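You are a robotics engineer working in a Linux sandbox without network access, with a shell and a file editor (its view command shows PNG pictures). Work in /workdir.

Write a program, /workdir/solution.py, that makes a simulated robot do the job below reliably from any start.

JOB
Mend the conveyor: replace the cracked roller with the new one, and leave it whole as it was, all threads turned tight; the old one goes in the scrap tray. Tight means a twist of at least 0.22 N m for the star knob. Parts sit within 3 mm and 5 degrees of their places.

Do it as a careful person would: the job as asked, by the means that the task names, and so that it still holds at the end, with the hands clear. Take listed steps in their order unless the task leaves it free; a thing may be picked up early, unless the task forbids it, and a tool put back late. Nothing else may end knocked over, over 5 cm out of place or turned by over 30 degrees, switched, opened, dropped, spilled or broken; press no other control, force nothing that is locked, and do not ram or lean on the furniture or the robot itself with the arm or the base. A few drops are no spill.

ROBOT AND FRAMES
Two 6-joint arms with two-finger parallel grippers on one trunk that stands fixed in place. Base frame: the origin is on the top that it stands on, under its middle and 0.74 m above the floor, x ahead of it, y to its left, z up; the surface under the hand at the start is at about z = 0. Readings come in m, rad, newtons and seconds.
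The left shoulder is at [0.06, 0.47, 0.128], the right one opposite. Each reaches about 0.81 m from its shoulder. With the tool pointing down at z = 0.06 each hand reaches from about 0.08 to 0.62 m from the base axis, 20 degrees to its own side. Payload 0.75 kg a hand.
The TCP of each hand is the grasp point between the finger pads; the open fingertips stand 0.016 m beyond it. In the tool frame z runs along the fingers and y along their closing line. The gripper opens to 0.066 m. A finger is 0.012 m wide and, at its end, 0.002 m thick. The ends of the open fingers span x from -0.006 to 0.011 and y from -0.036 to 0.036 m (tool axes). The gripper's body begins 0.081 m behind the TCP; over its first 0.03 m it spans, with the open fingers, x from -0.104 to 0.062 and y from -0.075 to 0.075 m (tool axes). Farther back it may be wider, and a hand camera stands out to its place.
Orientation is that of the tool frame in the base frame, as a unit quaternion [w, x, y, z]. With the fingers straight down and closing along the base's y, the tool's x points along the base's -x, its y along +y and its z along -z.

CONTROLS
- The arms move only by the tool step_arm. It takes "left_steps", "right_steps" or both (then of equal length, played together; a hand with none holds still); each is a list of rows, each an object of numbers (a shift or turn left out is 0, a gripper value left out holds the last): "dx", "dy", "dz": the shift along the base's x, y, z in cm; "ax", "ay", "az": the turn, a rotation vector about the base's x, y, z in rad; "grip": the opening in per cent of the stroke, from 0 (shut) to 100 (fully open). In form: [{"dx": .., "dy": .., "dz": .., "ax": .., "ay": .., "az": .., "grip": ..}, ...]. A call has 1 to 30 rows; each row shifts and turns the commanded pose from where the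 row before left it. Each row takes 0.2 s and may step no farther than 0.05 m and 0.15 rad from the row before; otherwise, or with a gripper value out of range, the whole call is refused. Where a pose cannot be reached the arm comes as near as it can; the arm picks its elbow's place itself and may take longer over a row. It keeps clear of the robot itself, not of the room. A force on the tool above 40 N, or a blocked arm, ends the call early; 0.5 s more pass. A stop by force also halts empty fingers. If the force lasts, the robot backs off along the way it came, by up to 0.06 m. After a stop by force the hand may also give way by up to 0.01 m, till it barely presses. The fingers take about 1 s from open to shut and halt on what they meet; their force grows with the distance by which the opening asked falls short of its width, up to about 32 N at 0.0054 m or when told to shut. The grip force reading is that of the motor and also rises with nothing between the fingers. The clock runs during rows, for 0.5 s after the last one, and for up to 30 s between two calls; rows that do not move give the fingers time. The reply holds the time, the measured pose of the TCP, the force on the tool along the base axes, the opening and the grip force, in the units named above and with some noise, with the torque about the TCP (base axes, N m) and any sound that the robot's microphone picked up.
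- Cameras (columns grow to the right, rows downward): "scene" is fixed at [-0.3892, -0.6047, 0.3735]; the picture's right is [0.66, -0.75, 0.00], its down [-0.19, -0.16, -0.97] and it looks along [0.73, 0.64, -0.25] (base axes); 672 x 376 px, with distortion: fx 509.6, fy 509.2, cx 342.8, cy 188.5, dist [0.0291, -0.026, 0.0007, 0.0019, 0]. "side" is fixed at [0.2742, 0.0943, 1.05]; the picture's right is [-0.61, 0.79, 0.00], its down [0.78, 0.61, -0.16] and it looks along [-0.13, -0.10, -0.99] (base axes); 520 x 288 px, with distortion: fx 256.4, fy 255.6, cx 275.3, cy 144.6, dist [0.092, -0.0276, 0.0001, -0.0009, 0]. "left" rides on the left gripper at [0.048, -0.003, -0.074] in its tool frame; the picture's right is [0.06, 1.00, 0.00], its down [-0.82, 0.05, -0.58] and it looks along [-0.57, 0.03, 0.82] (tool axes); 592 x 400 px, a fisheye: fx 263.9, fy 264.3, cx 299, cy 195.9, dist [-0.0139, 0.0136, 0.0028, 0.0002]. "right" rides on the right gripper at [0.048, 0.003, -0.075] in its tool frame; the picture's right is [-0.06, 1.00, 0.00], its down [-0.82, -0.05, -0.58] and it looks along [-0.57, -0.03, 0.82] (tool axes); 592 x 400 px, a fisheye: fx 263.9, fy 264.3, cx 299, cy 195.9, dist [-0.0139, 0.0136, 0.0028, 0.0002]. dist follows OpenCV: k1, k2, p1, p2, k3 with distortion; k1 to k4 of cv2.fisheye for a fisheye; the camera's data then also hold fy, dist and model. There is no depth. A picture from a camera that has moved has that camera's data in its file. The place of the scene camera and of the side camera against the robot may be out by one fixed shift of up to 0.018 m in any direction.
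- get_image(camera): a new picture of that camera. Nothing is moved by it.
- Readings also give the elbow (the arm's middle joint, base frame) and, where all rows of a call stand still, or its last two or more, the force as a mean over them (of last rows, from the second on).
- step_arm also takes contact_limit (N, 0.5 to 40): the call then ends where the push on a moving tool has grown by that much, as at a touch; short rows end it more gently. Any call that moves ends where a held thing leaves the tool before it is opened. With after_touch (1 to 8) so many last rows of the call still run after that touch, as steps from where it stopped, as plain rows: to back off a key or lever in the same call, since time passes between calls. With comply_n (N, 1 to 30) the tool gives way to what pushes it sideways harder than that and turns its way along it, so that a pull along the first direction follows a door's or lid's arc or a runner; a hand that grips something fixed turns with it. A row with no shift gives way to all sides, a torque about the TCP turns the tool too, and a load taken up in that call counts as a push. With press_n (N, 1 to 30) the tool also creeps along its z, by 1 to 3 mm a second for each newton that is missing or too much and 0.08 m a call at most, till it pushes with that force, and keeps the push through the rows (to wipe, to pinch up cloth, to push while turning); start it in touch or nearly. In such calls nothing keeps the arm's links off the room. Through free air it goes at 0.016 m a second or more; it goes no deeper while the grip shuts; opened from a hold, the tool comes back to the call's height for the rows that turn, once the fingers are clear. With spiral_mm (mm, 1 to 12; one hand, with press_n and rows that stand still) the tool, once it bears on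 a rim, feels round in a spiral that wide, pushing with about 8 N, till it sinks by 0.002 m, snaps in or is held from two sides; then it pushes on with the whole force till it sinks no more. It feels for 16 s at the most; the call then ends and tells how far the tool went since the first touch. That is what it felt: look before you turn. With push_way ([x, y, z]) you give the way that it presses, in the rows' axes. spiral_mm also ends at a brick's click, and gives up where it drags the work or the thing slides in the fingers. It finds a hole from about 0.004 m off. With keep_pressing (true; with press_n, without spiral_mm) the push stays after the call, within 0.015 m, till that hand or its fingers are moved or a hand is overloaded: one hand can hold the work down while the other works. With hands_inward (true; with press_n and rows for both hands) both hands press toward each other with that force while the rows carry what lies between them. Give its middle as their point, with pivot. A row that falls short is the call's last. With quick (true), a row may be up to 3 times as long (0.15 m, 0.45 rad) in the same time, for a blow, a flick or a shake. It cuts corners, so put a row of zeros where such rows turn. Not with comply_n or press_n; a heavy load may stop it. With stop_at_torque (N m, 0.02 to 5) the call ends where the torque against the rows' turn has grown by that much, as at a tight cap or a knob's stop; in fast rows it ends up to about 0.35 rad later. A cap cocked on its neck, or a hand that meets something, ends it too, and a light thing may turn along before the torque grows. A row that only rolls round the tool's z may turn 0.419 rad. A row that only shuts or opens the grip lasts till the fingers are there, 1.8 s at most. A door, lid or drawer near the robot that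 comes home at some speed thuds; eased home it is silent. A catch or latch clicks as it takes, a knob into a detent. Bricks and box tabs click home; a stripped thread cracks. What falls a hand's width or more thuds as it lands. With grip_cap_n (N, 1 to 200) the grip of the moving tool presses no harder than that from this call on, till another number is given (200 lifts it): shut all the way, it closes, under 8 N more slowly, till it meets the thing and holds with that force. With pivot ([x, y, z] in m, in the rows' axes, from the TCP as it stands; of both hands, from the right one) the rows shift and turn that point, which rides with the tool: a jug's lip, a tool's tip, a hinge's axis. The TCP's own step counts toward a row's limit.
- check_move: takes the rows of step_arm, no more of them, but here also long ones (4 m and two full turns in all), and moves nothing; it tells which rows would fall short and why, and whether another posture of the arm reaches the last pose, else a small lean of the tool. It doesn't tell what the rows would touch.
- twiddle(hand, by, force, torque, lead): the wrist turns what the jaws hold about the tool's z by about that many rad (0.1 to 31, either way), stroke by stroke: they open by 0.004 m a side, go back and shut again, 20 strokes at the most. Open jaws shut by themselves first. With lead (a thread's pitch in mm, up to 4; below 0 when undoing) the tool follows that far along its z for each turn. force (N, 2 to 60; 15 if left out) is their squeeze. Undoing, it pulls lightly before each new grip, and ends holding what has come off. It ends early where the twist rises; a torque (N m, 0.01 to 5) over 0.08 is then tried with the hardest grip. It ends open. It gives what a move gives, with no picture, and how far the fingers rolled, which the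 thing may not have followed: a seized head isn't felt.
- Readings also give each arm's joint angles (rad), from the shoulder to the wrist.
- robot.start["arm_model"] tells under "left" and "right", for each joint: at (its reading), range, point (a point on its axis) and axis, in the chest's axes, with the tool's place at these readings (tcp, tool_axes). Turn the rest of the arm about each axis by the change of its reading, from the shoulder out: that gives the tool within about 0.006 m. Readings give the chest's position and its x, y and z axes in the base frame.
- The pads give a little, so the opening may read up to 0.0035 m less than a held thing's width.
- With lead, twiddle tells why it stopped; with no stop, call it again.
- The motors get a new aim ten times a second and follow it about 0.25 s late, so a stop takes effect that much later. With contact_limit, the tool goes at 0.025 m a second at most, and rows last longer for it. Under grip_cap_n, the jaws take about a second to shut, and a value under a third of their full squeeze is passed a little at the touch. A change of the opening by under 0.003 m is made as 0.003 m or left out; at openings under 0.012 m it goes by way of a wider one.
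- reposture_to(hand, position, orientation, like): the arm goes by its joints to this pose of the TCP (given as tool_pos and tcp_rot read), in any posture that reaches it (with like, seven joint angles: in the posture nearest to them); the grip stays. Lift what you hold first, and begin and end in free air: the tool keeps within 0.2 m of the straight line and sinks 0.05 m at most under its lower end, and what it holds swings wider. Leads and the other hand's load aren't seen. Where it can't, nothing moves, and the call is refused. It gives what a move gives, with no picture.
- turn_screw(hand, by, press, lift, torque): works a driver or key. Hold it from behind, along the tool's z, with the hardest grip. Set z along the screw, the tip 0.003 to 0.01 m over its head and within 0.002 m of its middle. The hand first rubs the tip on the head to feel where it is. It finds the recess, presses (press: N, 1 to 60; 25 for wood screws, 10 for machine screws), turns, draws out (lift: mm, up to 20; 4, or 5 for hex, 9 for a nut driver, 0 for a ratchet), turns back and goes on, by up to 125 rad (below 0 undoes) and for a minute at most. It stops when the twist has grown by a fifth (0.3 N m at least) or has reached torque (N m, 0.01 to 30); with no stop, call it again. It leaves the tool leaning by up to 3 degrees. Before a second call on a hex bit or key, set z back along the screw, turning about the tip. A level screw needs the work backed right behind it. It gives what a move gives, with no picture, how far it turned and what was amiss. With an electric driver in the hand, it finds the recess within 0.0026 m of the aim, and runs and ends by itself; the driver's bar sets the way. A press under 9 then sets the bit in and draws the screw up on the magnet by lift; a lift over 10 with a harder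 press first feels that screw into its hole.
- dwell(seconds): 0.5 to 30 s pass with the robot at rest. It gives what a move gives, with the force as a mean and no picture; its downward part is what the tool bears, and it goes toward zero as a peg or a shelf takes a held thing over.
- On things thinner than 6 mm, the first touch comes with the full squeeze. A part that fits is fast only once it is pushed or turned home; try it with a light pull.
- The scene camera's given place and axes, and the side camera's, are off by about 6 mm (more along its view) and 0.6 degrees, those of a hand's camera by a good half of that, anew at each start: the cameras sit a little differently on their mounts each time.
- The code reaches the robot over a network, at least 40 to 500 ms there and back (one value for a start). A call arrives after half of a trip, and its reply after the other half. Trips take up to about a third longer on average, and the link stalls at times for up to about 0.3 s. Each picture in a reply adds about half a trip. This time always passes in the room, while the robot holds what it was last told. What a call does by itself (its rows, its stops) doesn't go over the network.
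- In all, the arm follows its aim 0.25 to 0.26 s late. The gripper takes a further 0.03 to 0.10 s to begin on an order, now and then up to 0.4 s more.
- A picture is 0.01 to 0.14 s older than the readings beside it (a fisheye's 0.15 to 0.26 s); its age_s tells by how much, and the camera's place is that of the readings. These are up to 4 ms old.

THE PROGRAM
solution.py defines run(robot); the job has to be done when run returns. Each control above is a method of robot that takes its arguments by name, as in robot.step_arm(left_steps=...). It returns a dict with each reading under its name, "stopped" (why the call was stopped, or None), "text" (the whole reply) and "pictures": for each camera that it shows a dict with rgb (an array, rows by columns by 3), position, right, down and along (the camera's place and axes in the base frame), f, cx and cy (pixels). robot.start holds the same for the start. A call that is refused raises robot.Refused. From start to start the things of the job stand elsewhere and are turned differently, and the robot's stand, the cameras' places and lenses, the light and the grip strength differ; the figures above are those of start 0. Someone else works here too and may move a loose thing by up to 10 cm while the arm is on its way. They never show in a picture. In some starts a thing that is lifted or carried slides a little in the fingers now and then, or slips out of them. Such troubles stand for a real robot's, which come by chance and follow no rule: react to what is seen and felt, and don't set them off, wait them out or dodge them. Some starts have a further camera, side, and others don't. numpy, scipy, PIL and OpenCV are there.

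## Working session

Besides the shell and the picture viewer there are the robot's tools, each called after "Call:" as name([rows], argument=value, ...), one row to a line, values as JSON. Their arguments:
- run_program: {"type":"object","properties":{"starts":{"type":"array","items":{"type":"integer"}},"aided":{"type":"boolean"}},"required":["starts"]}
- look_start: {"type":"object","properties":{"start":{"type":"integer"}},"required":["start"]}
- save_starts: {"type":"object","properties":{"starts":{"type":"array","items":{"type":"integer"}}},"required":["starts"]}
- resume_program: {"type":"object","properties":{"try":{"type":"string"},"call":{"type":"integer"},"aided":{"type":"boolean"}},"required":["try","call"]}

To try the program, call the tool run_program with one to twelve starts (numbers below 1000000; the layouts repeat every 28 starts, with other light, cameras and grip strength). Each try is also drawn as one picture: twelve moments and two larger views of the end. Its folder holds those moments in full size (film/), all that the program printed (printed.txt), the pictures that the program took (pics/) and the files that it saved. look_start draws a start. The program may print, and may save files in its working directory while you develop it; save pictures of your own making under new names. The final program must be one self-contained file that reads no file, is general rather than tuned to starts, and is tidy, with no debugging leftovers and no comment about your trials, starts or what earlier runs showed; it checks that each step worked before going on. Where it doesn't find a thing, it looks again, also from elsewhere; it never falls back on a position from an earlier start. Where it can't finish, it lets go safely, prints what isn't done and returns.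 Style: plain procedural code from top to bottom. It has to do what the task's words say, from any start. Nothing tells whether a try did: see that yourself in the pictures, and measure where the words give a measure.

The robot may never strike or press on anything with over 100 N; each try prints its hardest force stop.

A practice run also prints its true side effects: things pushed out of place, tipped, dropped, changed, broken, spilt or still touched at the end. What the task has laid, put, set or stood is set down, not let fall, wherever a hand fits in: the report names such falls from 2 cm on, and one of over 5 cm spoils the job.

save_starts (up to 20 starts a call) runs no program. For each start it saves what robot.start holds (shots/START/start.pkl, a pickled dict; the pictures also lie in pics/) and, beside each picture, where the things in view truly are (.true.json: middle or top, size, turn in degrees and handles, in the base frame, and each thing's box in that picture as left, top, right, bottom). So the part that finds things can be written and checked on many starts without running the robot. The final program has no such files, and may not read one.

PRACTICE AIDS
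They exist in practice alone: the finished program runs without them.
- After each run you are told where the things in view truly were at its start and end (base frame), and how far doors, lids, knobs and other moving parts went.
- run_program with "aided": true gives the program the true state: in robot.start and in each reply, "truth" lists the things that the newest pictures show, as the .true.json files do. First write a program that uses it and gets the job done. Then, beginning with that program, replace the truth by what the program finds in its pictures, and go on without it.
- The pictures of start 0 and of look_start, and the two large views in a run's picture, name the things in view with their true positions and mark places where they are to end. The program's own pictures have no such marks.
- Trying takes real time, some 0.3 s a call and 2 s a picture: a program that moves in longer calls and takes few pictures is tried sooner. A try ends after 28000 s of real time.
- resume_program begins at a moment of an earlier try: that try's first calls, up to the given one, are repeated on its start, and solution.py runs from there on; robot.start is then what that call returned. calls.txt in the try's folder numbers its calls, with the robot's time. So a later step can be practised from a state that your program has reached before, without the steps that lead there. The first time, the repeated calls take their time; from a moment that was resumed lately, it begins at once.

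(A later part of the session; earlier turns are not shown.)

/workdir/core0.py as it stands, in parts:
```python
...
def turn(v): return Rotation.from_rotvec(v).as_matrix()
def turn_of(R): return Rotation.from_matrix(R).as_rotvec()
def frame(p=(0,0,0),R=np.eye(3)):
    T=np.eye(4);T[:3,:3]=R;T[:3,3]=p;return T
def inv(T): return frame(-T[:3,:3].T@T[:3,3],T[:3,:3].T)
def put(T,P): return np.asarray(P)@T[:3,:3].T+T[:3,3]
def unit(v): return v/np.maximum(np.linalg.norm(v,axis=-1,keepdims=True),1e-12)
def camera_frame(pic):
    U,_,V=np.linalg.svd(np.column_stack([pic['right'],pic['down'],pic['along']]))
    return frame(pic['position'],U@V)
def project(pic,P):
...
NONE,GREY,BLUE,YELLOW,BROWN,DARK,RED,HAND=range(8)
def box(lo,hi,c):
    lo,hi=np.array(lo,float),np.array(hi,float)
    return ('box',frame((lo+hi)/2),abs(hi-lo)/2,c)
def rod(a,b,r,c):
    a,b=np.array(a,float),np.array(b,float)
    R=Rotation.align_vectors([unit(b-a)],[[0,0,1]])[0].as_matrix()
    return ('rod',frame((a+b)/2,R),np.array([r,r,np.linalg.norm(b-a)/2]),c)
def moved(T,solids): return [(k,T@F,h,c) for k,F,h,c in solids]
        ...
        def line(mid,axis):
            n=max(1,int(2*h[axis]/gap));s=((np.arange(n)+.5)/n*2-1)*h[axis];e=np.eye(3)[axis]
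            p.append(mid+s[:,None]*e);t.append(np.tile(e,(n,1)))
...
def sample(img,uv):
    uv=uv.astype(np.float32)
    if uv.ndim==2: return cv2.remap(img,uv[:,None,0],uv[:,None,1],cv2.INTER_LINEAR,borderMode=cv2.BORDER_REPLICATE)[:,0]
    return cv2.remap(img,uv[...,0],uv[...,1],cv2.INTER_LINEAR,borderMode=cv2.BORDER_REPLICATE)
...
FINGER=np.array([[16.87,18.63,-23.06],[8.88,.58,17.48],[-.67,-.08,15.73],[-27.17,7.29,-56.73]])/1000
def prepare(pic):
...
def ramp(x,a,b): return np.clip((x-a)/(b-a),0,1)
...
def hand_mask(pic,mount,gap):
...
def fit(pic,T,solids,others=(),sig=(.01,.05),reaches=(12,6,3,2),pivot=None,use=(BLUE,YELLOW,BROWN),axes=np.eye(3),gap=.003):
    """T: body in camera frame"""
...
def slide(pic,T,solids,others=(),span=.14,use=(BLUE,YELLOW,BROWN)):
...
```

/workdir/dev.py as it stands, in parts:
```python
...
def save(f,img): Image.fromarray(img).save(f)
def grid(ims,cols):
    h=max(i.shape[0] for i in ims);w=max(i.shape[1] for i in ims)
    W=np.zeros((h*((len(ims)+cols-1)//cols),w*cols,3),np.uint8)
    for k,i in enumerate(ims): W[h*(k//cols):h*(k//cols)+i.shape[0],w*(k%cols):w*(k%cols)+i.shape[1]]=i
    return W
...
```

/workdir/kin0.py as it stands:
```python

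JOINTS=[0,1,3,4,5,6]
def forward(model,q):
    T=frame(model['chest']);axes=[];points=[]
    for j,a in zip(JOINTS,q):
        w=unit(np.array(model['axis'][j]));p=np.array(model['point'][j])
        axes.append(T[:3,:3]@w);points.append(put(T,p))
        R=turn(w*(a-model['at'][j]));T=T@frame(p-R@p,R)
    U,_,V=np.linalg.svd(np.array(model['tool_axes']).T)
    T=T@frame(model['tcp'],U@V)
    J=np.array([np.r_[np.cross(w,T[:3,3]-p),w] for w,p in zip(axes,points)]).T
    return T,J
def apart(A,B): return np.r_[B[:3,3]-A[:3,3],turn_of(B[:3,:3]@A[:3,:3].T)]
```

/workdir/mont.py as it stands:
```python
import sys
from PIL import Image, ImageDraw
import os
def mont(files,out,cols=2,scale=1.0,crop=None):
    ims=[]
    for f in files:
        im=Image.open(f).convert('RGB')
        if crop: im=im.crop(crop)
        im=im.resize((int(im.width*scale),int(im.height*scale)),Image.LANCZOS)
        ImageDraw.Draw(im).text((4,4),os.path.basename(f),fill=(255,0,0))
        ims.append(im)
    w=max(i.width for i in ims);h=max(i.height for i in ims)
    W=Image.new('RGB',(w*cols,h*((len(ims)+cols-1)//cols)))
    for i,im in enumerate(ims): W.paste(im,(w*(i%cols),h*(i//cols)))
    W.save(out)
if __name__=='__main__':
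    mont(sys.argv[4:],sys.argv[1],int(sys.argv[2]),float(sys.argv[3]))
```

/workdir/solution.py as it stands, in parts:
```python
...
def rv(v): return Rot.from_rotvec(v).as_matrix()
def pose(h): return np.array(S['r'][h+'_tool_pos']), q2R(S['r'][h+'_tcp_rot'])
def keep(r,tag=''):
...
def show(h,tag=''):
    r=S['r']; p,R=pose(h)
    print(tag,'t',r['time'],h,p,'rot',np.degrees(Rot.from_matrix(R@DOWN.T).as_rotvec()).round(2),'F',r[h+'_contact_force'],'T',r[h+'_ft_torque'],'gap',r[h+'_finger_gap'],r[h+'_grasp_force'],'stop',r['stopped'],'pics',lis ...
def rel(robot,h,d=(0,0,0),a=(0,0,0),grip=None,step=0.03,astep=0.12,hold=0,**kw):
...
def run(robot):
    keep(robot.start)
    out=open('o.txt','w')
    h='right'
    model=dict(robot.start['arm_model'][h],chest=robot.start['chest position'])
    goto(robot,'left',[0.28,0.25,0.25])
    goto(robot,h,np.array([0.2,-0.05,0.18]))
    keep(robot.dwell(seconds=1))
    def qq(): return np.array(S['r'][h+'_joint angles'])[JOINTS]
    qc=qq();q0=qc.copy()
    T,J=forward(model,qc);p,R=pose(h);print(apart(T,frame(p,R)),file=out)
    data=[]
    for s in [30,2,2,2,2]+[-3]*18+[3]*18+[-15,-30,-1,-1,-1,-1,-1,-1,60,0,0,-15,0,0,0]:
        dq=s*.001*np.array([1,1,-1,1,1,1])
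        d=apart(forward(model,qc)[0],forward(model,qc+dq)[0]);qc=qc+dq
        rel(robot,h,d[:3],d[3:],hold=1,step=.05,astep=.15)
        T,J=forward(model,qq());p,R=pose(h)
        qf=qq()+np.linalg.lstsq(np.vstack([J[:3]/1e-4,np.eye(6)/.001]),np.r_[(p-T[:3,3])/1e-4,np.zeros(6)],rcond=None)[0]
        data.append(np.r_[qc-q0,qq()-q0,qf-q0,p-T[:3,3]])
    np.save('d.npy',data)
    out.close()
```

Call:
run_program(starts=[0,2], aided=true)

```text
start 0: the program ran to its end; ended at 59 s after 59 calls; force stops 0; side effects: none; picture: runs/006_start0/film.png
truly, at the start (base frame, m): yellow roller middle [0.23, 0.07, 0.046], turned -90.0 degrees; yellow roller middle [0.23, 0.01, 0.046], turned -90.0 degrees; new roller middle [0.205, -0.339, 0.016], turned -60.0 degrees; yellow roller middle [0.23, -0.11, 0.046], turned -90.0 degrees; side guide middle [0.3, -0.02, 0.063], turned -90.0 degrees; side guide middle [0.16, -0.02, 0.063], turned 90.0 degrees; star knob middle [0.302, -0.021, 0.075], turned -90.0 degrees; star knob middle [0.158, -0.021, 0.075], turned -90.0 degrees; cracked roller middle [0.23, -0.05, 0.046], turned -90.0 degrees; scrap top [0.36, 0.293, 0.004], turned -60.0 degrees; scrap tray middle [0.36, 0.293, 0.018], turned -60.0 degrees; leaflet middle [0.523, -0.06, 0.133], turned -90.0 degrees
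truly, at the end (base frame, m): yellow roller middle [0.23, 0.07, 0.046], turned -90.0 degrees; yellow roller middle [0.23, 0.01, 0.046], turned -90.0 degrees; new roller middle [0.205, -0.339, 0.016], turned -60.0 degrees; yellow roller middle [0.23, -0.11, 0.046], turned -90.0 degrees; side guide middle [0.3, -0.02, 0.063], turned -90.0 degrees; side guide middle [0.16, -0.02, 0.063], turned 90.0 degrees; star knob middle [0.302, -0.021, 0.075], turned -90.0 degrees; star knob middle [0.158, -0.021, 0.075], turned -90.0 degrees; cracked roller middle [0.23, -0.05, 0.046], turned -90.0 degrees; scrap top [0.36, 0.293, 0.004], turned -60.0 degrees; scrap tray middle [0.36, 0.293, 0.018], turned -60.0 degrees; leaflet middle [0.523, -0.06, 0.133], turned -90.0 degrees

start 2: the program ran to its end; ended at 61 s after 59 calls; force stops 0; side effects: none; picture: runs/006_start2/film.png
truly, at the start (base frame, m): yellow roller middle [0.23, -0.03, 0.046], turned -90.0 degrees; yellow roller middle [0.23, -0.09, 0.046], turned -90.0 degrees; new roller middle [0.373, -0.086, 0.016], turned -171.0 degrees; yellow roller middle [0.23, -0.21, 0.046], turned -90.0 degrees; side guide middle [0.3, -0.12, 0.063], turned -90.0 degrees; side guide middle [0.16, -0.12, 0.063], turned 90.0 degrees; star knob middle [0.302, -0.121, 0.075], turned -90.0 degrees; star knob middle [0.158, -0.121, 0.075], turned -90.0 degrees; cracked roller middle [0.23, -0.15, 0.046], turned -90.0 degrees; scrap top [0.228, 0.159, 0.004], turned -67.0 degrees; leaflet middle [0.535, -0.214, 0.133], turned -96.0 degrees; scrap tray middle [0.228, 0.159, 0.018], turned -67.0 degrees
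truly, at the end (base frame, m): yellow roller middle [0.23, -0.03, 0.046], turned -90.0 degrees; yellow roller middle [0.23, -0.09, 0.046], turned -90.0 degrees; new roller middle [0.373, -0.086, 0.016], turned -171.0 degrees; yellow roller middle [0.23, -0.21, 0.046], turned -90.0 degrees; side guide middle [0.3, -0.12, 0.063], turned -90.0 degrees; side guide middle [0.16, -0.12, 0.063], turned 90.0 degrees; star knob middle [0.302, -0.121, 0.075], turned -90.0 degrees; star knob middle [0.158, -0.121, 0.075], turned -90.0 degrees; cracked roller middle [0.23, -0.15, 0.046], turned -90.0 degrees; scrap top [0.228, 0.159, 0.004], turned -67.0 degrees; scrap tray middle [0.228, 0.159, 0.018], turned -67.0 degrees; leaflet middle [0.535, -0.214, 0.133], turned -96.0 degrees
```

```bash
cd /workdir; cat runs/006_start0/o.txt; python3 -c "import matplotlib" ; cat > t6.py <<'E'
import numpy as np,cv2,dev
rows=[]
for s in (0,2):
    d=np.load(f'runs/006_start{s}/d.npy')*1000
    print(d[:,18:].std(0),d[:,18:].mean(0))
    for j in range(6):
        im=np.full((300,300,3),255,np.uint8)
        f=lambda a,b:(int(150+a*3.2),int(150-b*3.2))
        cv2.line(im,f(-45,-45),f(45,45),(200,200,200))
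        for k in range(len(d)-1):
            cv2.line(im,f(d[k,j],d[k,12+j]),f(d[k+1,j],d[k+1,12+j]),(255,0,0) if k<42 else (0,0,255));cv2.circle(im,f(d[k,j],d[k,6+j]),2,(0,120,0))
        rows.append(im)
    print(np.round(d[[4,15,22,33,40,42,48,49,50,51,52,55],:6]-d[[4,15,22,33,40,42,48,49,50,51,52,55],12:18],1))
dev.save('v/a.png',dev.grid(rows,6))
E
python3 t6.py
```

```text
[ 1.78818073e-05 -1.39239706e-05 -2.29724159e-04  1.70426555e-03
 -4.69634136e-04  4.46110595e-04]
[0.2698848  0.23248758 0.27641693] [ 0.08072671 -0.12210003 -0.07218164]
[[  2.8   4.1  -6.2   3.3   8.6  -0. ]
 [ -1.9 -25.1  12.   -5.    0.1  -4. ]
 [ -6.6 -26.6  14.   -1.8  -2.3  -5. ]
 [ -1.2   4.   -3.3   7.4   7.8  -4. ]
 [ -2.2   3.3  -1.7   8.9   4.8  -6. ]
 [ -1.3 -24.6  15.4  -2.1  -7.7  -5. ]
 [ -3.6 -20.2   5.4  -5.8   2.7  -8. ]
 [ -6.9   3.   -1.8   4.    2.2  -5. ]
 [ -7.    2.6  -0.8   4.    1.6  -5. ]
 [ -6.8   2.6  -0.5   4.1   1.8  -5. ]
 [ -5.2 -12.8  14.5  -0.6  -6.   -5. ]
 [ -4.7 -11.9  12.9  -1.3  -5.1  -5. ]]
[0.2905052  0.23760371 0.28309102] [-0.11356985  0.02139825 -0.14262718]
[[  1.7   1.    1.    4.9   9.   -4. ]
 [ -2.7 -29.5  20.    0.2  -2.3  -9. ]
 [ -5.6 -30.2  22.4   1.7  -3.4 -11. ]
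 [ -0.3  -2.2   4.6  11.9   5.6  -6. ]
 [ -0.3  -2.3   5.6   9.9   2.9  -8. ]
 [ -2.4 -24.5  16.    1.4   3.7 -11. ]
 [ -5.2 -25.8  18.2   1.4   0.6  -8. ]
 [ -3.8  -2.5   7.8   6.6   2.9  -4. ]
 [ -3.7  -3.1   9.    6.7   2.6  -4. ]
 [ -3.7  -3.    9.3   6.7   2.8  -4. ]
 [ -2.9 -17.7  18.3  -0.9   2.8 -14. ]
 [ -2.7 -17.3  16.8  -0.9   3.  -14. ]]Traceback (most recent call last):
  File "<string>", line 1, in <module>
    import matplotlib
ModuleNotFoundError: No module named 'matplotlib'
```

View /workdir/v/a.png

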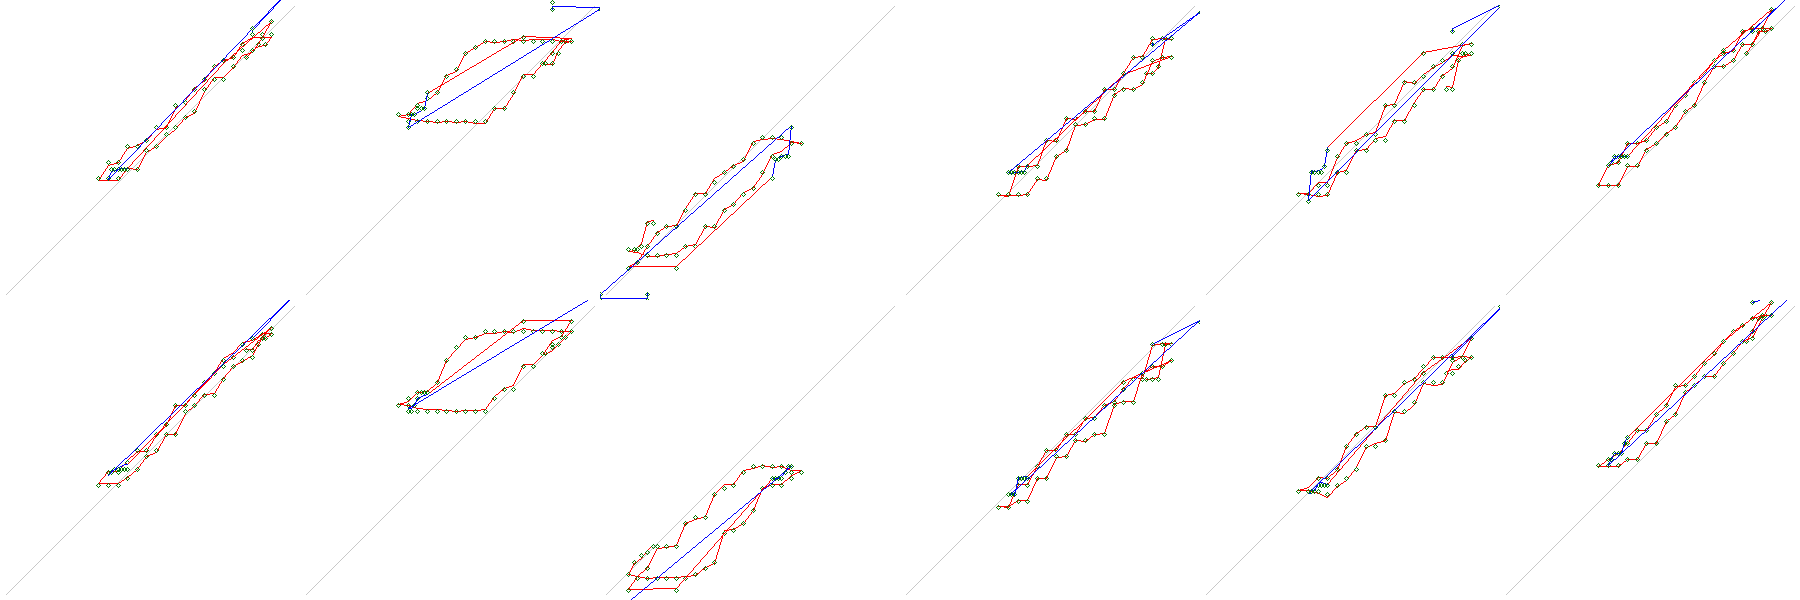

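```bash
cd /workdir; cat > mot0.py <<'E'

from types import SimpleNamespace
HANDS=('left','right')
PLAY=np.array([2.5,13.,7.5,4.,4.,2.])/1000
DOWN=np.diag([-1.,1.,-1.])
S=SimpleNamespace()
ARM={}
def note(*a): print(round(S.reply['time'],1),*a,file=S.out,flush=True)
def mm(v): return np.round(np.array(v)*1000,1).tolist()
def deg(v): return np.round(np.degrees(v),2).tolist()
def down(p,yaw=0.): return frame(p,turn([0,0,yaw])@DOWN)
def raised(T,dz): return frame([0,0,dz])@T
def heard(reply):
    S.reply=reply
    for h in HANDS:
        a=ARM[h];q=np.array(reply[h+'_joint angles'])[JOINTS];p=np.array(reply[h+'_tool_pos'])
        T,J=forward(a.model,q)
        a.q=q+np.linalg.lstsq(np.vstack([J[:3]*5,np.eye(6)]),np.r_[(p-T[:3,3])*5,np.zeros(6)],rcond=None)[0]
        a.read,a.J=forward(a.model,a.q)
        a.gap=reply[h+'_finger_gap'];a.force=np.array(reply[h+'_contact_force'])
        a.torque=a.J.T@np.r_[a.force,reply[h+'_ft_torque']]
    return reply
def pose(h):
    a=ARM[h];return frame(a.read[:3,3]+a.shift,a.tilt@a.read[:3,:3])
def joints_for(h,T):
    a=ARM[h];want=frame(T[:3,3]-a.shift,a.tilt.T@T[:3,:3]);q=a.q.copy()
    d=apart(a.read,want);n=1+int(max(np.linalg.norm(d[:3])/.04,np.linalg.norm(d[3:])/.2))
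    for s in list(np.arange(1,n+1)/n)+[1,1]:
        F,J=forward(a.model,q);before=q
        q=q+np.linalg.solve(J.T@J+1e-6*np.eye(6),J.T@apart(F,frame(a.read[:3,3]+s*d[:3],turn(s*d[3:])@a.read[:3,:3])))
    return q,(np.linalg.lstsq(J,d,rcond=None)[0] if n>1 else q-a.q)
def send(h,aim,step=.03,hold=1,grip=None,**options):
    a=ARM[h];d=apart(forward(a.model,a.aim)[0],forward(a.model,aim)[0])
    n=1+int(max(np.linalg.norm(d[:3])/step,np.linalg.norm(d[3:])/min(.14,step*6)))
    row=dict(zip(('dx','dy','dz','ax','ay','az'),map(float,np.r_[d[:3]*100,d[3:]]/n)))
    if grip is not None: row['grip']=float(np.clip(grip/.066*100,0,100))
    rows=[row]*n+[dict(dx=0.)]*hold
    a.aim=aim
    for i in range(0,len(rows),30):
        r=heard(S.robot.step_arm(**{h+'_steps':rows[i:i+30]},**options))
        if r['stopped']:
            note('STOP',r['stopped']);resync(h);return False
    return True
def resync(h):
    a=ARM[h];a.aim=a.q+a.mid
def move(h,T,learn=True,dead=.0007,**options):
    a=ARM[h];q,way=joints_for(h,T);q0=a.q
    s=np.sign(way)*(abs(way)>dead*np.array([1,1,1,2,2,2]))
    ok=send(h,q+a.mid+s*a.play,**options)
    if ok and learn:
        miss=q-a.q
        big=abs(q-q0)>.03
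        a.mid=a.mid+np.where(big,.5,.4)*miss*abs(s)
        a.play=np.clip(a.play+np.where(big,0,.25)*miss*s,.4*PLAY,1.7*PLAY)
    S.log.append((h,q0,q,s,a.q,a.aim,a.mid,a.play,a.torque))
    return ok
def settle(h,T,tol=.0006,atol=.004,tries=8):
    for i in range(tries):
        d=apart(pose(h),T)
        if np.linalg.norm(d[:3])<tol and np.linalg.norm(d[3:])<atol: break
        move(h,T,step=.015)
    d=apart(pose(h),T)
    note('settle',h,i,mm(d[:3]),deg(d[3:]))
def rest(h):
    a=ARM[h];send(h,a.q+a.mid,hold=0)
def jaws(h,gap,**o):
    return heard(S.robot.step_arm(**{h+'_steps':[dict(grip=float(np.clip(gap/.066*100,0,100)))]},**o))
def picture(h):
    pic=prepare(dict(S.robot.get_image(camera=h)['pictures'][h]))
    if h in HANDS: pic['mask']=hand_mask(pic,ARM[h].mount,ARM[h].gap)
    return pic
def finger_points(gap):
    P,Tn=[],[]
    for side in(-1,1):
        K=(FINGER+[0,gap/2,0])*[1,side,1]
        for A,B,(a,b,n) in zip(K,K[1:],((.15,.93,12),(.3,.7,3),(.05,.85,14))):
            P.append(A+np.linspace(a,b,n)[:,None]*(B-A));Tn.append(np.tile(unit(B-A)*-side,(n,1)))
    return np.vstack(P),np.vstack(Tn)
def find_mount(pic,given,gap):
    P,Tn=finger_points(gap);sig=np.array([.004]*3+[.005]*3);x=np.zeros(6);i=np.arange(len(P))
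    g=pic['rgb'].astype(np.float32).max(2);ref=np.percentile(g,75)
    def mount(x): return frame(given[:3,3]+(x*sig)[:3],turn((x*sig)[3:])@given[:3,:3])
    def at(x,P=P): return project(pic,put(inv(mount(x)),P))
    for reach in(30,20,10,5,3):
        uv=at(x);t=unit(at(x,P+1e-4*Tn)-uv);n=np.column_stack([-t[:,1],t[:,0]])
        s=np.arange(-reach-4,reach+4.01,.5);prof=sample(g,uv[:,None]+s[None,:,None]*n[:,None])
        out,ins=prof[:,:-8],prof[:,8:]
        d=np.log((out+15)/(ins+15))*ramp(ins/ref,.8,.5)*ramp(out/ref,.4,.7)
        win=np.clip(d.argmax(1)[:,None]+4+np.arange(-6,7),0,len(s)-1)
        slope=np.maximum(-np.diff(prof[i[:,None],win]),0)**2
        seen=uv+((slope*(s[win][:,:-1]+.25)).sum(1)/(slope.sum(1)+1e-9))[:,None]*n
        def res(x): return ((at(x)-seen)*n).sum(1)
        for _ in range(5):
            r=res(x);J=np.column_stack([(res(x+e)-r)/1e-3 for e in np.eye(6)*1e-3])
            u=(d.max(1)>.2)/(1+(6*r/reach)**2)*4
            x=x-np.linalg.solve(J.T@(J*u[:,None])+np.eye(6),J.T@(u*r)+x)
    return mount(x),np.mean(abs(res(x))<.7)
def begin(robot):
    S.robot=robot;S.out=open('o.txt','w');S.log=[]
    for h in HANDS:
        ARM[h]=SimpleNamespace(model=dict(robot.start['arm_model'][h],chest=robot.start['chest position']),shift=np.zeros(3),tilt=np.eye(3),mid=np.zeros(6),play=PLAY.copy())
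    heard(robot.start)
    for h in HANDS:
        a=ARM[h];a.aim=a.q.copy();pic=robot.start['pictures'][h]
        a.given=inv(a.read)@camera_frame(pic)
        a.mount,share=find_mount(pic,a.given,a.gap);note('mount',h,mm(a.mount[:3,3]),share)
def correct(h,solids,wide=False):
    a=ARM[h];pic=picture(h)
    read=pic['T']@inv(a.given)
    T=inv(frame(read[:3,3]+a.shift,a.tilt@read[:3,:3])@a.mount)@S.conveyor
    if wide: T=slide(pic,T,solids)
    T,info=fit(pic,T,solids,pivot=inv(a.mount)[:3,3],sig=(.01,.05) if wide else (.003,.015))
    true=S.conveyor@inv(T)@inv(a.mount)
    if info['share']>.5:
        a.shift=true[:3,3]-read[:3,3];a.tilt=true[:3,:3]@read[:3,:3].T
    note('correct',h,info['n'],round(info['share'],2),mm(a.shift),deg(turn_of(a.tilt)),'at',mm(put(inv(S.conveyor),true[:3,3])),'stale',mm(read[:3,3]-a.read[:3,3]))
    return pic
FLIP=frame(R=turn([0,0,np.pi]))
GUIDE=[box([.055,-.125,.05],[.085,.125,.054],BLUE),box([.055,-.125,.05],[.059,.125,.076],BLUE)]
def conveyor(guides=(-1,1),knobs=(-1,1),slots={-.09:YELLOW,-.03:BROWN,.03:YELLOW,.09:YELLOW}):
    s=[]
    for x in(-1,1):
        s.append(box([x*.055,-.125,0],[x*.085,.125,.05],GREY))
        if x in guides: s+=GUIDE if x>0 else moved(FLIP,GUIDE)
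        if x in knobs: s+=[rod([x*.072,0,.054],[x*.072,0,.084],.009,DARK),rod([x*.072,0,.084],[x*.072,0,.096],.015,DARK)]
    for y,c in slots.items(): s.append(rod([-.0502,y,.046],[.0502,y,.046],.0159,c))
    return s
def truth(name,r=None): return [t for t in (r or S.robot.get_image(camera='scene'))['truth'] if t['name']==name]
E
cat > e5.py <<'E'
import pickle
def run(robot):
    begin(robot)
    C=np.array([.23,-.02,0]);S.conveyor=frame(C);h='right'
    move('left',down([.28,.25,.25]))
    move(h,down(C+[-.05,0,.2]));settle(h,down(C+[-.05,0,.16]),.003,.02);rest(h)
    correct(h,conveyor(),True)
    settle(h,down(C+[-.072,0,.125]));rest(h);correct(h,conveyor())
    settle(h,down(C+[-.072,0,.097]));rest(h);correct(h,conveyor())
    settle(h,down(C+[-.072,0,.097]));rest(h)
    for k in range(3):
        r=heard(robot.twiddle(hand=h,by=-6.28,force=20,torque=0.8,lead=-1.5));resync(h)
        note([l for l in r['text'].split('\n') if not l.startswith(('left','chest'))],mm(pose(h)[:3,3]-C),{k:v for k,v in r.items() if not k.startswith(('left','right','chest','text','truth'))})
        g=robot.get_image(camera=h);note(truth('star knob',g))
    pickle.dump(S.log,open('log.pkl','wb'))
E
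cat core0.py kin0.py mot0.py e5.py > solution.py
```

```text
(no output)
```

Call:
run_program(starts=[0], aided=true)

```text
start 0: the program ran to its end; ended at 161 s after 30 calls; force stops 0; side effects: none; picture: runs/007_start0/film.png
truly, at the start (base frame, m): yellow roller middle [0.23, 0.07, 0.046], turned -90.0 degrees; yellow roller middle [0.23, 0.01, 0.046], turned -90.0 degrees; new roller middle [0.205, -0.339, 0.016], turned -60.0 degrees; yellow roller middle [0.23, -0.11, 0.046], turned -90.0 degrees; side guide middle [0.3, -0.02, 0.063], turned -90.0 degrees; side guide middle [0.16, -0.02, 0.063], turned 90.0 degrees; star knob middle [0.302, -0.021, 0.075], turned -90.0 degrees; star knob middle [0.158, -0.021, 0.075], turned -90.0 degrees; cracked roller middle [0.23, -0.05, 0.046], turned -90.0 degrees; scrap top [0.36, 0.293, 0.004], turned -60.0 degrees; scrap tray middle [0.36, 0.293, 0.018], turned -60.0 degrees; leaflet middle [0.523, -0.06, 0.133], turned -90.0 degrees
truly, at the end (base frame, m): yellow roller middle [0.23, 0.07, 0.046], turned -90.0 degrees; yellow roller middle [0.23, 0.01, 0.046], turned -90.0 degrees; new roller middle [0.205, -0.339, 0.016], turned -60.0 degrees; yellow roller middle [0.23, -0.11, 0.046], turned -90.0 degrees; side guide middle [0.3, -0.02, 0.063], turned -90.0 degrees; side guide middle [0.16, -0.02, 0.063], turned 90.0 degrees; star knob middle [0.302, -0.021, 0.075], turned -90.0 degrees; star knob middle [0.158, -0.021, 0.078], turned -95.0 degrees; cracked roller middle [0.23, -0.05, 0.046], turned -90.0 degrees; scrap top [0.36, 0.293, 0.004], turned -60.0 degrees; scrap tray middle [0.36, 0.293, 0.018], turned -60.0 degrees; leaflet middle [0.523, -0.06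, 0.133], turned -90.0 degrees
```

```bash
cd /workdir; cut -c1-1100 runs/007_start0/o.txt; ls runs/007_start0/pics/*png; python3 mont.py v/a.png 3 1 $(ls runs/007_start0/pics/*_right.png | tail -6)
```

```text
0.0 mount left [51.3, -3.7, -83.2] 0.9827586206896551
0.0 mount right [43.4, 2.4, -67.4] 0.9827586206896551
7.5 settle right 3 [-0.4, -0.1, 0.3] [0.19, -0.01, 0.15]
8.3 correct right 557 0.95 [-5.5, 8.3, -1.7] [1.74, -1.35, 0.2] at [-54.8, 9.1, 157.7] stale [0.0, -0.2, -0.3]
16.8 settle right 7 [-0.0, -1.1, 0.0] [-0.34, 0.05, 0.1]
17.6 correct right 470 0.94 [-5.4, 8.4, -2.4] [1.85, -1.14, 0.18] at [-72.3, 0.9, 124.5] stale [-0.3, -0.2, 0.3]
22.1 settle right 4 [0.0, -0.1, -0.1] [-0.13, -0.02, 0.08]
23.0 correct right 388 0.87 [-5.4, 8.4, -2.5] [1.75, -1.12, 0.19] at [-71.9, -0.2, 96.6] stale [-0.2, -0.1, -0.3]
23.0 settle right 0 [-0.3, 0.1, 0.1] [0.04, 0.06, 0.04]
50.2 ['time: 50.2', 'right_tool_pos: [0.1655, -0.03, 0.0988]', 'right_tcp_rot: [0.019, 1.0, -0.008, -0.01]', 'right_contact_force: [-1.2, -3.2, -1.4]', 'right_mean force: [-0.79, -3.06, -1.07]', 'right_ft_torque: [0.08, -0.07, -0.01]', 'right_finger_gap: 0.0475', 'right_grasp_force: 0.1', 'right_joint angles: [1.332, 0.403, 0.0, 1.447, 0.009, 1.335, -1.796]', 'right_elbow: [0.1009, -0.303, 0.381]', 'fingers rolled: -6.283', 'strokes: 3'] [-70.0, -1.7, 96.3] {'stopped': None, 'time': 50.2, 'fingers rolled': -6.283, 'strokes': 3, 'pictures': {}}
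50.2 [{'name': 'star knob', 'centre': [0.302, -0.021, 0.075], 'size': [0.032, 0.032, 0.042], 'yaw': -90.0, 'tilt': 0, 'foot_top_z': [0.054, 0.096]}, {'name': 'star knob', 'centre': [0.158, -0.021, 0.076], 'size': [0.032, 0.032, 0.042], 'yaw': -89.0, 'tilt': 0, 'foot_top_z': [0.055, 0.097]}]
120.2 ['time: 120.2', 'right_tool_pos: [0.1634, -0.0284, 0.1024]', 'right_tcp_rot: [0.025, 0.999, -0.033, -0.009]', 'right_contact_force: [1.1, 0.9, 0.8]', 'right_mean force: [0.25, 1.06, 0.56]', 'right_ft_torque: [-0.13, 0.01, 0.01]', 'right_finger_gap: 0.0661', 'right_grasp_force: 0.1', 'right_joint angles: [1.337, 0.41, 0.0, 1.421, 0.009, 1.363, -1.742]', 'right_elbow: [0.1001, -0.3002, 0.3791]', 'fingers rolled: -6.283', 'strokes: 6'] [-72.1, -0.1, 99.9] {'stopped': None, 'time': 120.2, 'fingers rolled': -6.283, 'strokes': 6, 'pictures': {}}
120.2 [{'name': 'star knob', 'centre': [0.302, -0.021, 0.075], 'size': [0.032, 0.032, 0.042], 'yaw': -90.0, 'tilt': 0, 'foot_top_z': [0.054, 0.096]}, {'name': 'star knob', 'centre': [0.158, -0.021, 0.077], 'size': [0.032, 0.032, 0.042], 'yaw': -95.0, 'tilt': 0, 'foot_top_z': [0.056, 0.098]}]
160.9 ['time: 160.9', 'right_tool_pos: [0.1647, -0.0282, 0.1008]', 'right_tcp_rot: [0.028, 0.998, -0.056, -0.008]', 'right_contact_force: [0.3, 2.7, 0.7]', 'right_mean force: [0.56, 2.55, 0.86]', 'right_ft_torque: [-0.1, 0.03, 0.0]', 'right_finger_gap: 0.0655', 'right_grasp_force: 0.1', 'right_joint angles: [1.335, 0.417, 0.0, 1.417, 0.005, 1.367, -1.696]', 'right_elbow: [0.1011, -0.2989, 0.3779]', 'fingers rolled: -6.283', 'strokes: 3'] [-70.7, 0.1, 98.3] {'stopped': None, 'time': 160.9, 'fingers rolled': -6.283, 'strokes': 3, 'pictures': {}}
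160.9 [{'name': 'star knob', 'centre': [0.302, -0.021, 0.075], 'size': [0.032, 0.032, 0.042], 'yaw': -90.0, 'tilt': 0, 'foot_top_z': [0.054, 0.096]}, {'name': 'star knob', 'centre': [0.158, -0.021, 0.078], 'size': [0.032, 0.032, 0.042], 'yaw': -95.0, 'tilt': 0, 'foot_top_z': [0.057, 0.099]}]
runs/007_start0/pics/000_left.png
runs/007_start0/pics/000_right.png
runs/007_start0/pics/000_scene.png
runs/007_start0/pics/000_side.png
runs/007_start0/pics/008_right.png
runs/007_start0/pics/020_right.png
runs/007_start0/pics/027_right.png
runs/007_start0/pics/031_right.png
runs/007_start0/pics/034_right.png
runs/007_start0/pics/037_right.png
```

View /workdir/v/a.png

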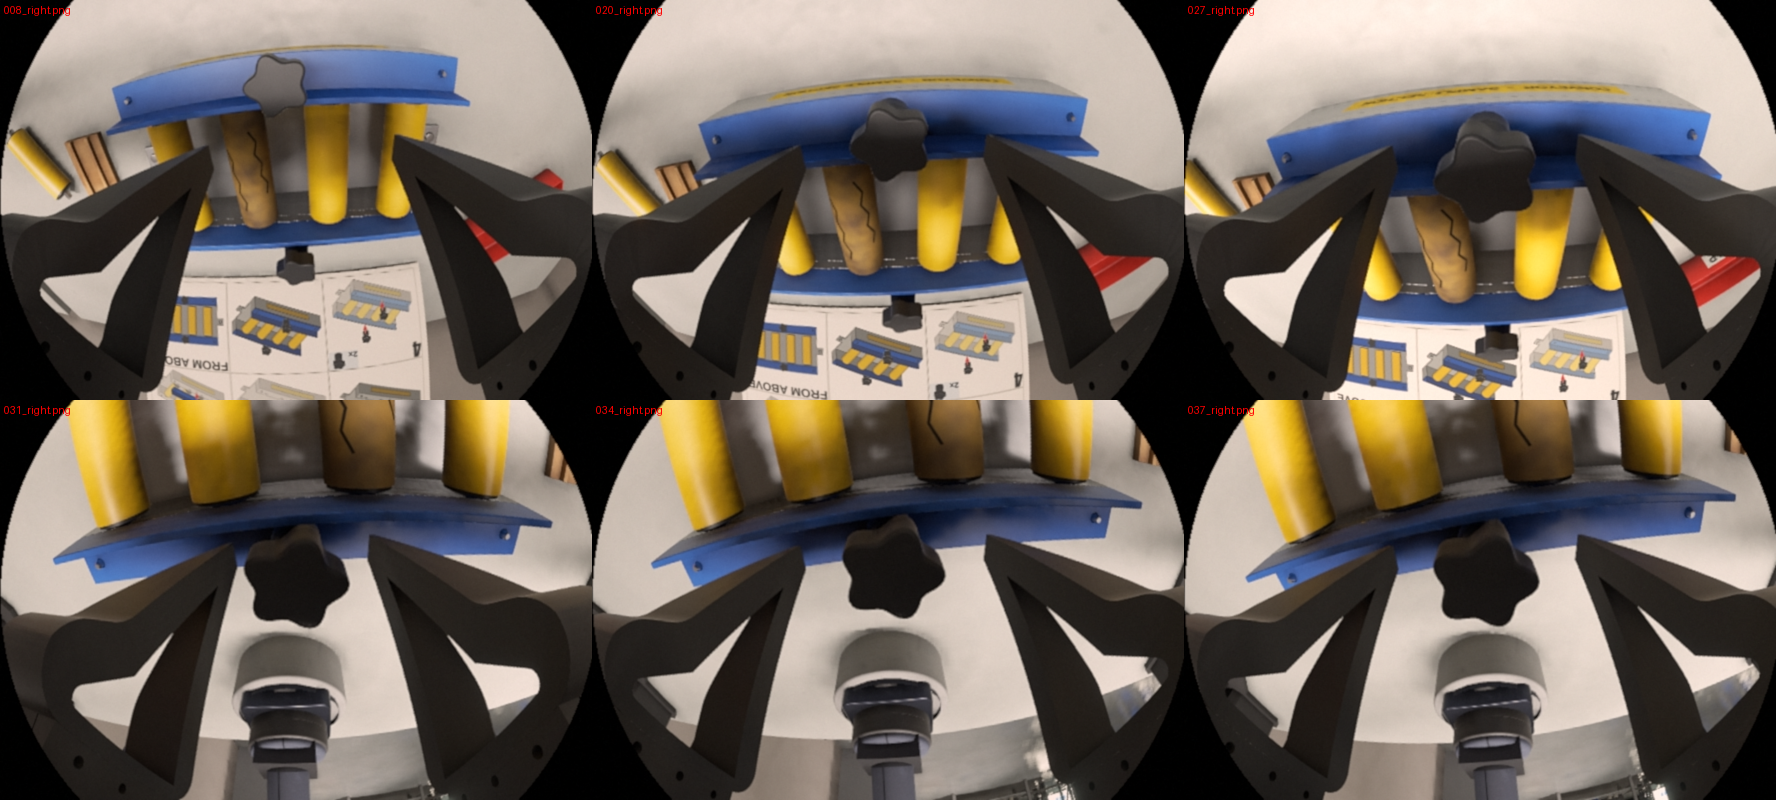

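```bash
cd /workdir; cat > e6.py <<'E'
import pickle,os
def brief(r): return [l for l in r['text'].split('\n') if not l.startswith(('left','chest','time','right_elbow','right_joint','right_tcp'))]
def run(robot):
    print(os.getcwd(),os.path.exists('/workdir/mot0.py'),os.listdir('.'))
    begin(robot)
    C=np.array([.23,-.02,0]);S.conveyor=frame(C);h='right'
    move('left',down([.28,.25,.25]))
    move(h,down(C+[-.05,0,.2]));settle(h,down(C+[-.05,0,.16]),.003,.02);rest(h)
    correct(h,conveyor(),True)
    settle(h,down(C+[-.072,0,.125]));rest(h);correct(h,conveyor())
    settle(h,down(C+[-.072,0,.097]));rest(h)
    for k in range(3):
        r=heard(robot.twiddle(hand=h,by=-31,force=20,torque=0.8,lead=-1.));resync(h)
        note(brief(r),mm(pose(h)[:3,3]-C))
        g=robot.get_image(camera=h);note(truth('star knob',g)[-1])
        if ARM[h].gap<.034: break
    T=pose(h)
    move(h,raised(T,.03),step=.005);robot.get_image(camera=h);note(truth('star knob')[-1])
    T=down(C+[-.06,-.02,.16],1.2);move(h,T)
    move('left',frame([.25,.13,.14],turn([-1.0,0,0])@down([0,0,0],-1.57)[:3,:3]));rest('left')
    picture('left')
    move(h,down(C+[-.06,-.1,.16],0));rest(h);picture(h)
    picture('left')
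    pickle.dump(S.log,open('log.pkl','wb'))
E
cat core0.py kin0.py mot0.py e6.py > solution.py
```

```text
(no output)
```

Call:
run_program(starts=[0], aided=true)

```text
start 0: the program ran to its end; ended at 250 s after 38 calls; force stops 0; side effects: none; picture: runs/008_start0/film.png
truly, at the start (base frame, m): yellow roller middle [0.23, 0.07, 0.046], turned -90.0 degrees; yellow roller middle [0.23, 0.01, 0.046], turned -90.0 degrees; new roller middle [0.205, -0.339, 0.016], turned -60.0 degrees; yellow roller middle [0.23, -0.11, 0.046], turned -90.0 degrees; side guide middle [0.3, -0.02, 0.063], turned -90.0 degrees; side guide middle [0.16, -0.02, 0.063], turned 90.0 degrees; star knob middle [0.302, -0.021, 0.075], turned -90.0 degrees; star knob middle [0.158, -0.021, 0.075], turned -90.0 degrees; cracked roller middle [0.23, -0.05, 0.046], turned -90.0 degrees; scrap top [0.36, 0.293, 0.004], turned -60.0 degrees; scrap tray middle [0.36, 0.293, 0.018], turned -60.0 degrees; leaflet middle [0.523, -0.06, 0.133], turned -90.0 degrees
truly, at the end (base frame, m): yellow roller middle [0.23, 0.07, 0.046], turned -90.0 degrees; yellow roller middle [0.23, 0.01, 0.046], turned -90.0 degrees; new roller middle [0.205, -0.339, 0.016], turned -60.0 degrees; yellow roller middle [0.23, -0.11, 0.046], turned -90.0 degrees; side guide middle [0.3, -0.02, 0.063], turned -90.0 degrees; side guide middle [0.16, -0.02, 0.063], turned 90.0 degrees; star knob middle [0.302, -0.021, 0.075], turned -90.0 degrees; star knob middle [0.157, -0.019, 0.081], turned 141.0 degrees; cracked roller middle [0.23, -0.05, 0.046], turned -90.0 degrees; scrap top [0.36, 0.293, 0.004], turned -60.0 degrees; scrap tray middle [0.36, 0.293, 0.018], turned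 -60.0 degrees; leaflet middle [0.523, -0.06, 0.133], turned -90.0 degrees
/workdir/runs/008_start0 True ['.link', 'solution.py', 'printed.txt', 'pics']
```

```bash
cd /workdir; cut -c1-500 runs/008_start0/o.txt | tail -n +7; python3 mont.py v/a.png 3 1 $(ls runs/008_start0/pics/*t.png | tail -6)
```

```text
21.4 settle right 7 [0.1, -0.2, 0.4] [-0.0, -0.11, 0.11]
99.5 ['right_tool_pos: [0.1634, -0.0306, 0.1011]', 'right_contact_force: [-0.8, -1.1, -0.3]', 'right_mean force: [-0.29, -1.15, -0.39]', 'right_ft_torque: [0.07, -0.02, -0.03]', 'right_finger_gap: 0.0659', 'right_grasp_force: 0.1', 'fingers rolled: -13.439', 'strokes: 5'] [-72.1, -1.9, 98.7]
99.5 {'name': 'star knob', 'centre': [0.159, -0.021, 0.077], 'size': [0.032, 0.032, 0.042], 'yaw': -40.0, 'tilt': 0, 'foot_top_z': [0.056, 0.098]}
170.6 ['right_tool_pos: [0.1646, -0.0289, 0.1034]', 'right_contact_force: [0.2, 0.5, 0.4]', 'right_mean force: [0.07, 0.1, 0.17]', 'right_ft_torque: [0.0, 0.04, -0.01]', 'right_finger_gap: 0.0661', 'right_grasp_force: 0.0', 'fingers rolled: -12.392', 'strokes: 5'] [-70.9, -0.3, 101.1]
170.6 {'name': 'star knob', 'centre': [0.159, -0.021, 0.079], 'size': [0.032, 0.032, 0.042], 'yaw': -49.0, 'tilt': 0, 'foot_top_z': [0.058, 0.1]}
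234.7 ['right_tool_pos: [0.164, -0.0262, 0.1044]', 'right_contact_force: [-0.6, -2.4, -0.1]', 'right_mean force: [-0.38, -1.6, -0.27]', 'right_ft_torque: [0.08, 0.01, 0.0]', 'right_finger_gap: 0.0661', 'right_grasp_force: 0.1', 'fingers rolled: -9.599', 'strokes: 4'] [-71.7, 2.4, 102.2]
234.7 {'name': 'star knob', 'centre': [0.157, -0.019, 0.081], 'size': [0.032, 0.032, 0.042], 'yaw': 141.0, 'tilt': 0, 'foot_top_z': [0.06, 0.102]}
237.1 {'name': 'star knob', 'centre': [0.157, -0.019, 0.081], 'size': [0.032, 0.032, 0.042], 'yaw': 141.0, 'tilt': 0, 'foot_top_z': [0.06, 0.102]}
```

View /workdir/v/a.png

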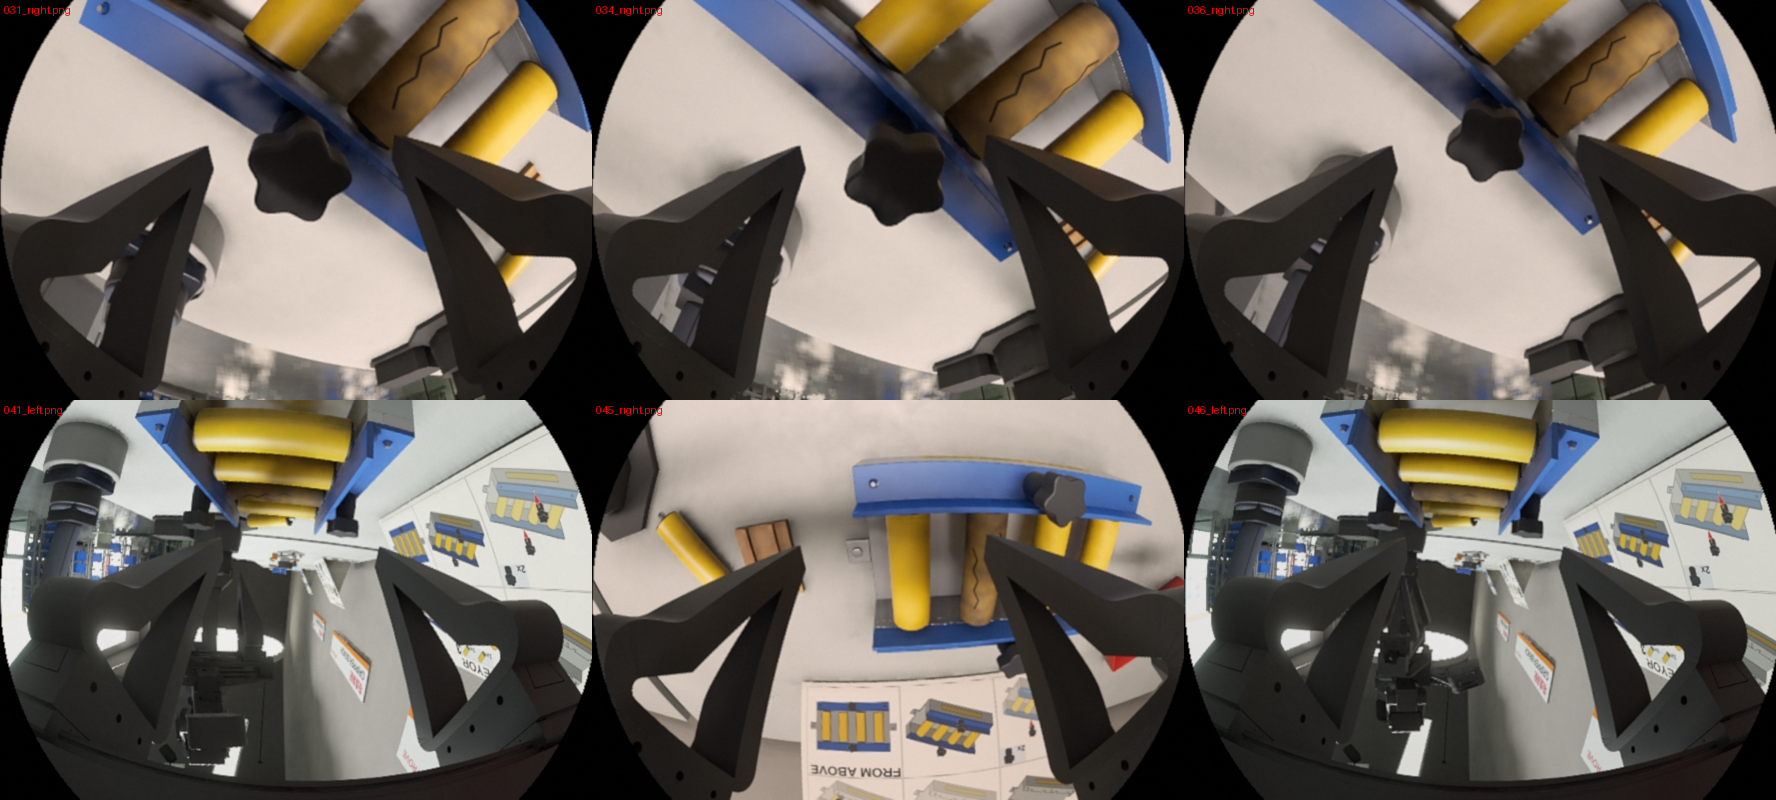

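```bash
cd /workdir; df -h . | tail -1; tail -12 runs/008_start0/calls.txt; ls -la --time-style=full-iso runs/008_start0 | cut -c30-; cat > wrap.py <<'E'

import pickle as _pk, glob as _glob, os as _os, time as _time
from PIL import Image as _Im
RESUME=None
class _Rec:
    def __init__(s,robot):
        s.robot=robot;s.Refused=robot.Refused;s.calls=[];s.old=[];s.start=robot.start;s.t0=_time.time();s.live=True
        if RESUME:
            d=_pk.load(open(f'/workdir/runs/{RESUME[0]}/rec.pkl','rb'));s.start=d['start'];s.old=d['calls'][:RESUME[1]]
    def __getattr__(s,name):
        def call(**kw):
            k=len(s.calls)
            if k<len(s.old):
                n,okw,r,files=s.old[k];assert n==name,(k,n,name)
                s.calls.append((n,okw,r,files))
                if isinstance(r,str): raise s.Refused(r)
                r=dict(r);r['pictures']={c:dict(p,rgb=np.array(_Im.open(files[c]).convert('RGB'))) for c,p in r.get('pictures',{}).items()}
                return r
            try: r=getattr(s.robot,name)(**kw)
            except s.Refused as e:
                s.calls.append((name,kw,str(e),{}));raise
            files={c:_os.path.abspath(max(_glob.glob(f'pics/*_{c}.png'),key=lambda f:int(f[5:].split('_')[0]))) for c in r.get('pictures',{})}
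            s.calls.append((name,kw,dict(r,pictures={c:{a:b for a,b in p.items() if a!='rgb'} for c,p in r.get('pictures',{}).items()}),files))
            return r
        return call
_run=run
def run(robot):
    r=_Rec(robot)
    try: _run(r)
    finally:
        _pk.dump(dict(start=r.start,calls=r.calls),open('rec.pkl','wb'))
        print('real seconds',round(_time.time()-r.t0),'cpu',round(_time.process_time()),'calls',len(r.calls),'pictures',sum(len(c[3]) for c in r.calls))
E
sed -i "s/^def note(\*a): print(round(S.reply\['time'\],1),/def note(*a): print(len(getattr(S.robot,'calls',[])),round(S.reply['time'],1),/" mot0.py
cat > e7.py <<'E'
import pickle,os
def brief(r): return [l for l in r['text'].split('\n') if not l.startswith(('left','chest','time','right_elbow','right_joint','right_tcp'))]
def roll(h,a,lift=0.,**o):
    n=int(np.ceil(abs(a)/.4));z=ARM[h].read[:3,2]
    v=z*a/n
    r=heard(S.robot.step_arm(**{h+'_steps':[dict(ax=v[0],ay=v[1],az=v[2])]*n},**o))
    return r
def run(robot):
    begin(robot)
    C=np.array([.23,-.02,0]);S.conveyor=frame(C);h='right'
    move('left',down([.28,.25,.25]))
    move(h,down(C+[-.05,0,.2]));settle(h,down(C+[-.05,0,.16]),.003,.02);rest(h)
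    correct(h,conveyor(),True)
    settle(h,down(C+[-.072,0,.097]));rest(h)
    for k in range(8):
        t=_time.time()
        r=heard(robot.twiddle(hand=h,by=-31,force=20,torque=0.8,lead=-1.));resync(h)
        note(round(_time.time()-t),brief(r),mm(pose(h)[:3,3]-C))
        if ARM[h].gap<.034: break
    T=pose(h);robot.get_image(camera=h)
    move(h,raised(T,.03),step=.005);robot.get_image(camera=h);note(truth('star knob')[-1])
    T=down(C+[-.06,-.02,.16],1.2);move(h,T)
    move('left',frame([.22,.15,.14],turn([-.3,0,0])@down([0,0,0],-1.57)[:3,:3]));rest('left')
    picture('left')
    move(h,down(C+[-.06,-.1,.16],0));rest(h);picture(h)
    move('left',down(C+[-.07,.03,.13],-1.57));rest('left')
    picture('left')
E
cat core0.py kin0.py mot0.py e7.py wrap.py > solution.py
```

```text
/dev/vda        252G  1.6G   80G   2% /
27 234.7 s get_image
28 237.1 s step_arm
29 237.2 s get_image
30 237.3 s get_image
31 242.4 s step_arm
32 245.7 s step_arm
33 246.5 s step_arm
34 246.6 s get_image
35 249.2 s step_arm
36 250.0 s step_arm
37 250.0 s get_image
38 250.1 s get_image

096 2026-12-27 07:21:27.715763440 +0000 .
096 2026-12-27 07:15:56.651778308 +0000 ..
728 1970-01-01 00:00:00.000000000 +0000 calls.txt
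096 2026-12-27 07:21:27.703763441 +0000 film
409 1970-01-01 00:00:00.000000000 +0000 film.png
755 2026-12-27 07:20:53.739764966 +0000 log.pkl
959 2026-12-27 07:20:34.559765828 +0000 o.txt
096 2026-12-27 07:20:53.696630967 +0000 pics
 78 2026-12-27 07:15:57.923778251 +0000 printed.txt
266 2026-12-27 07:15:56.659480154 +0000 solution.py
```

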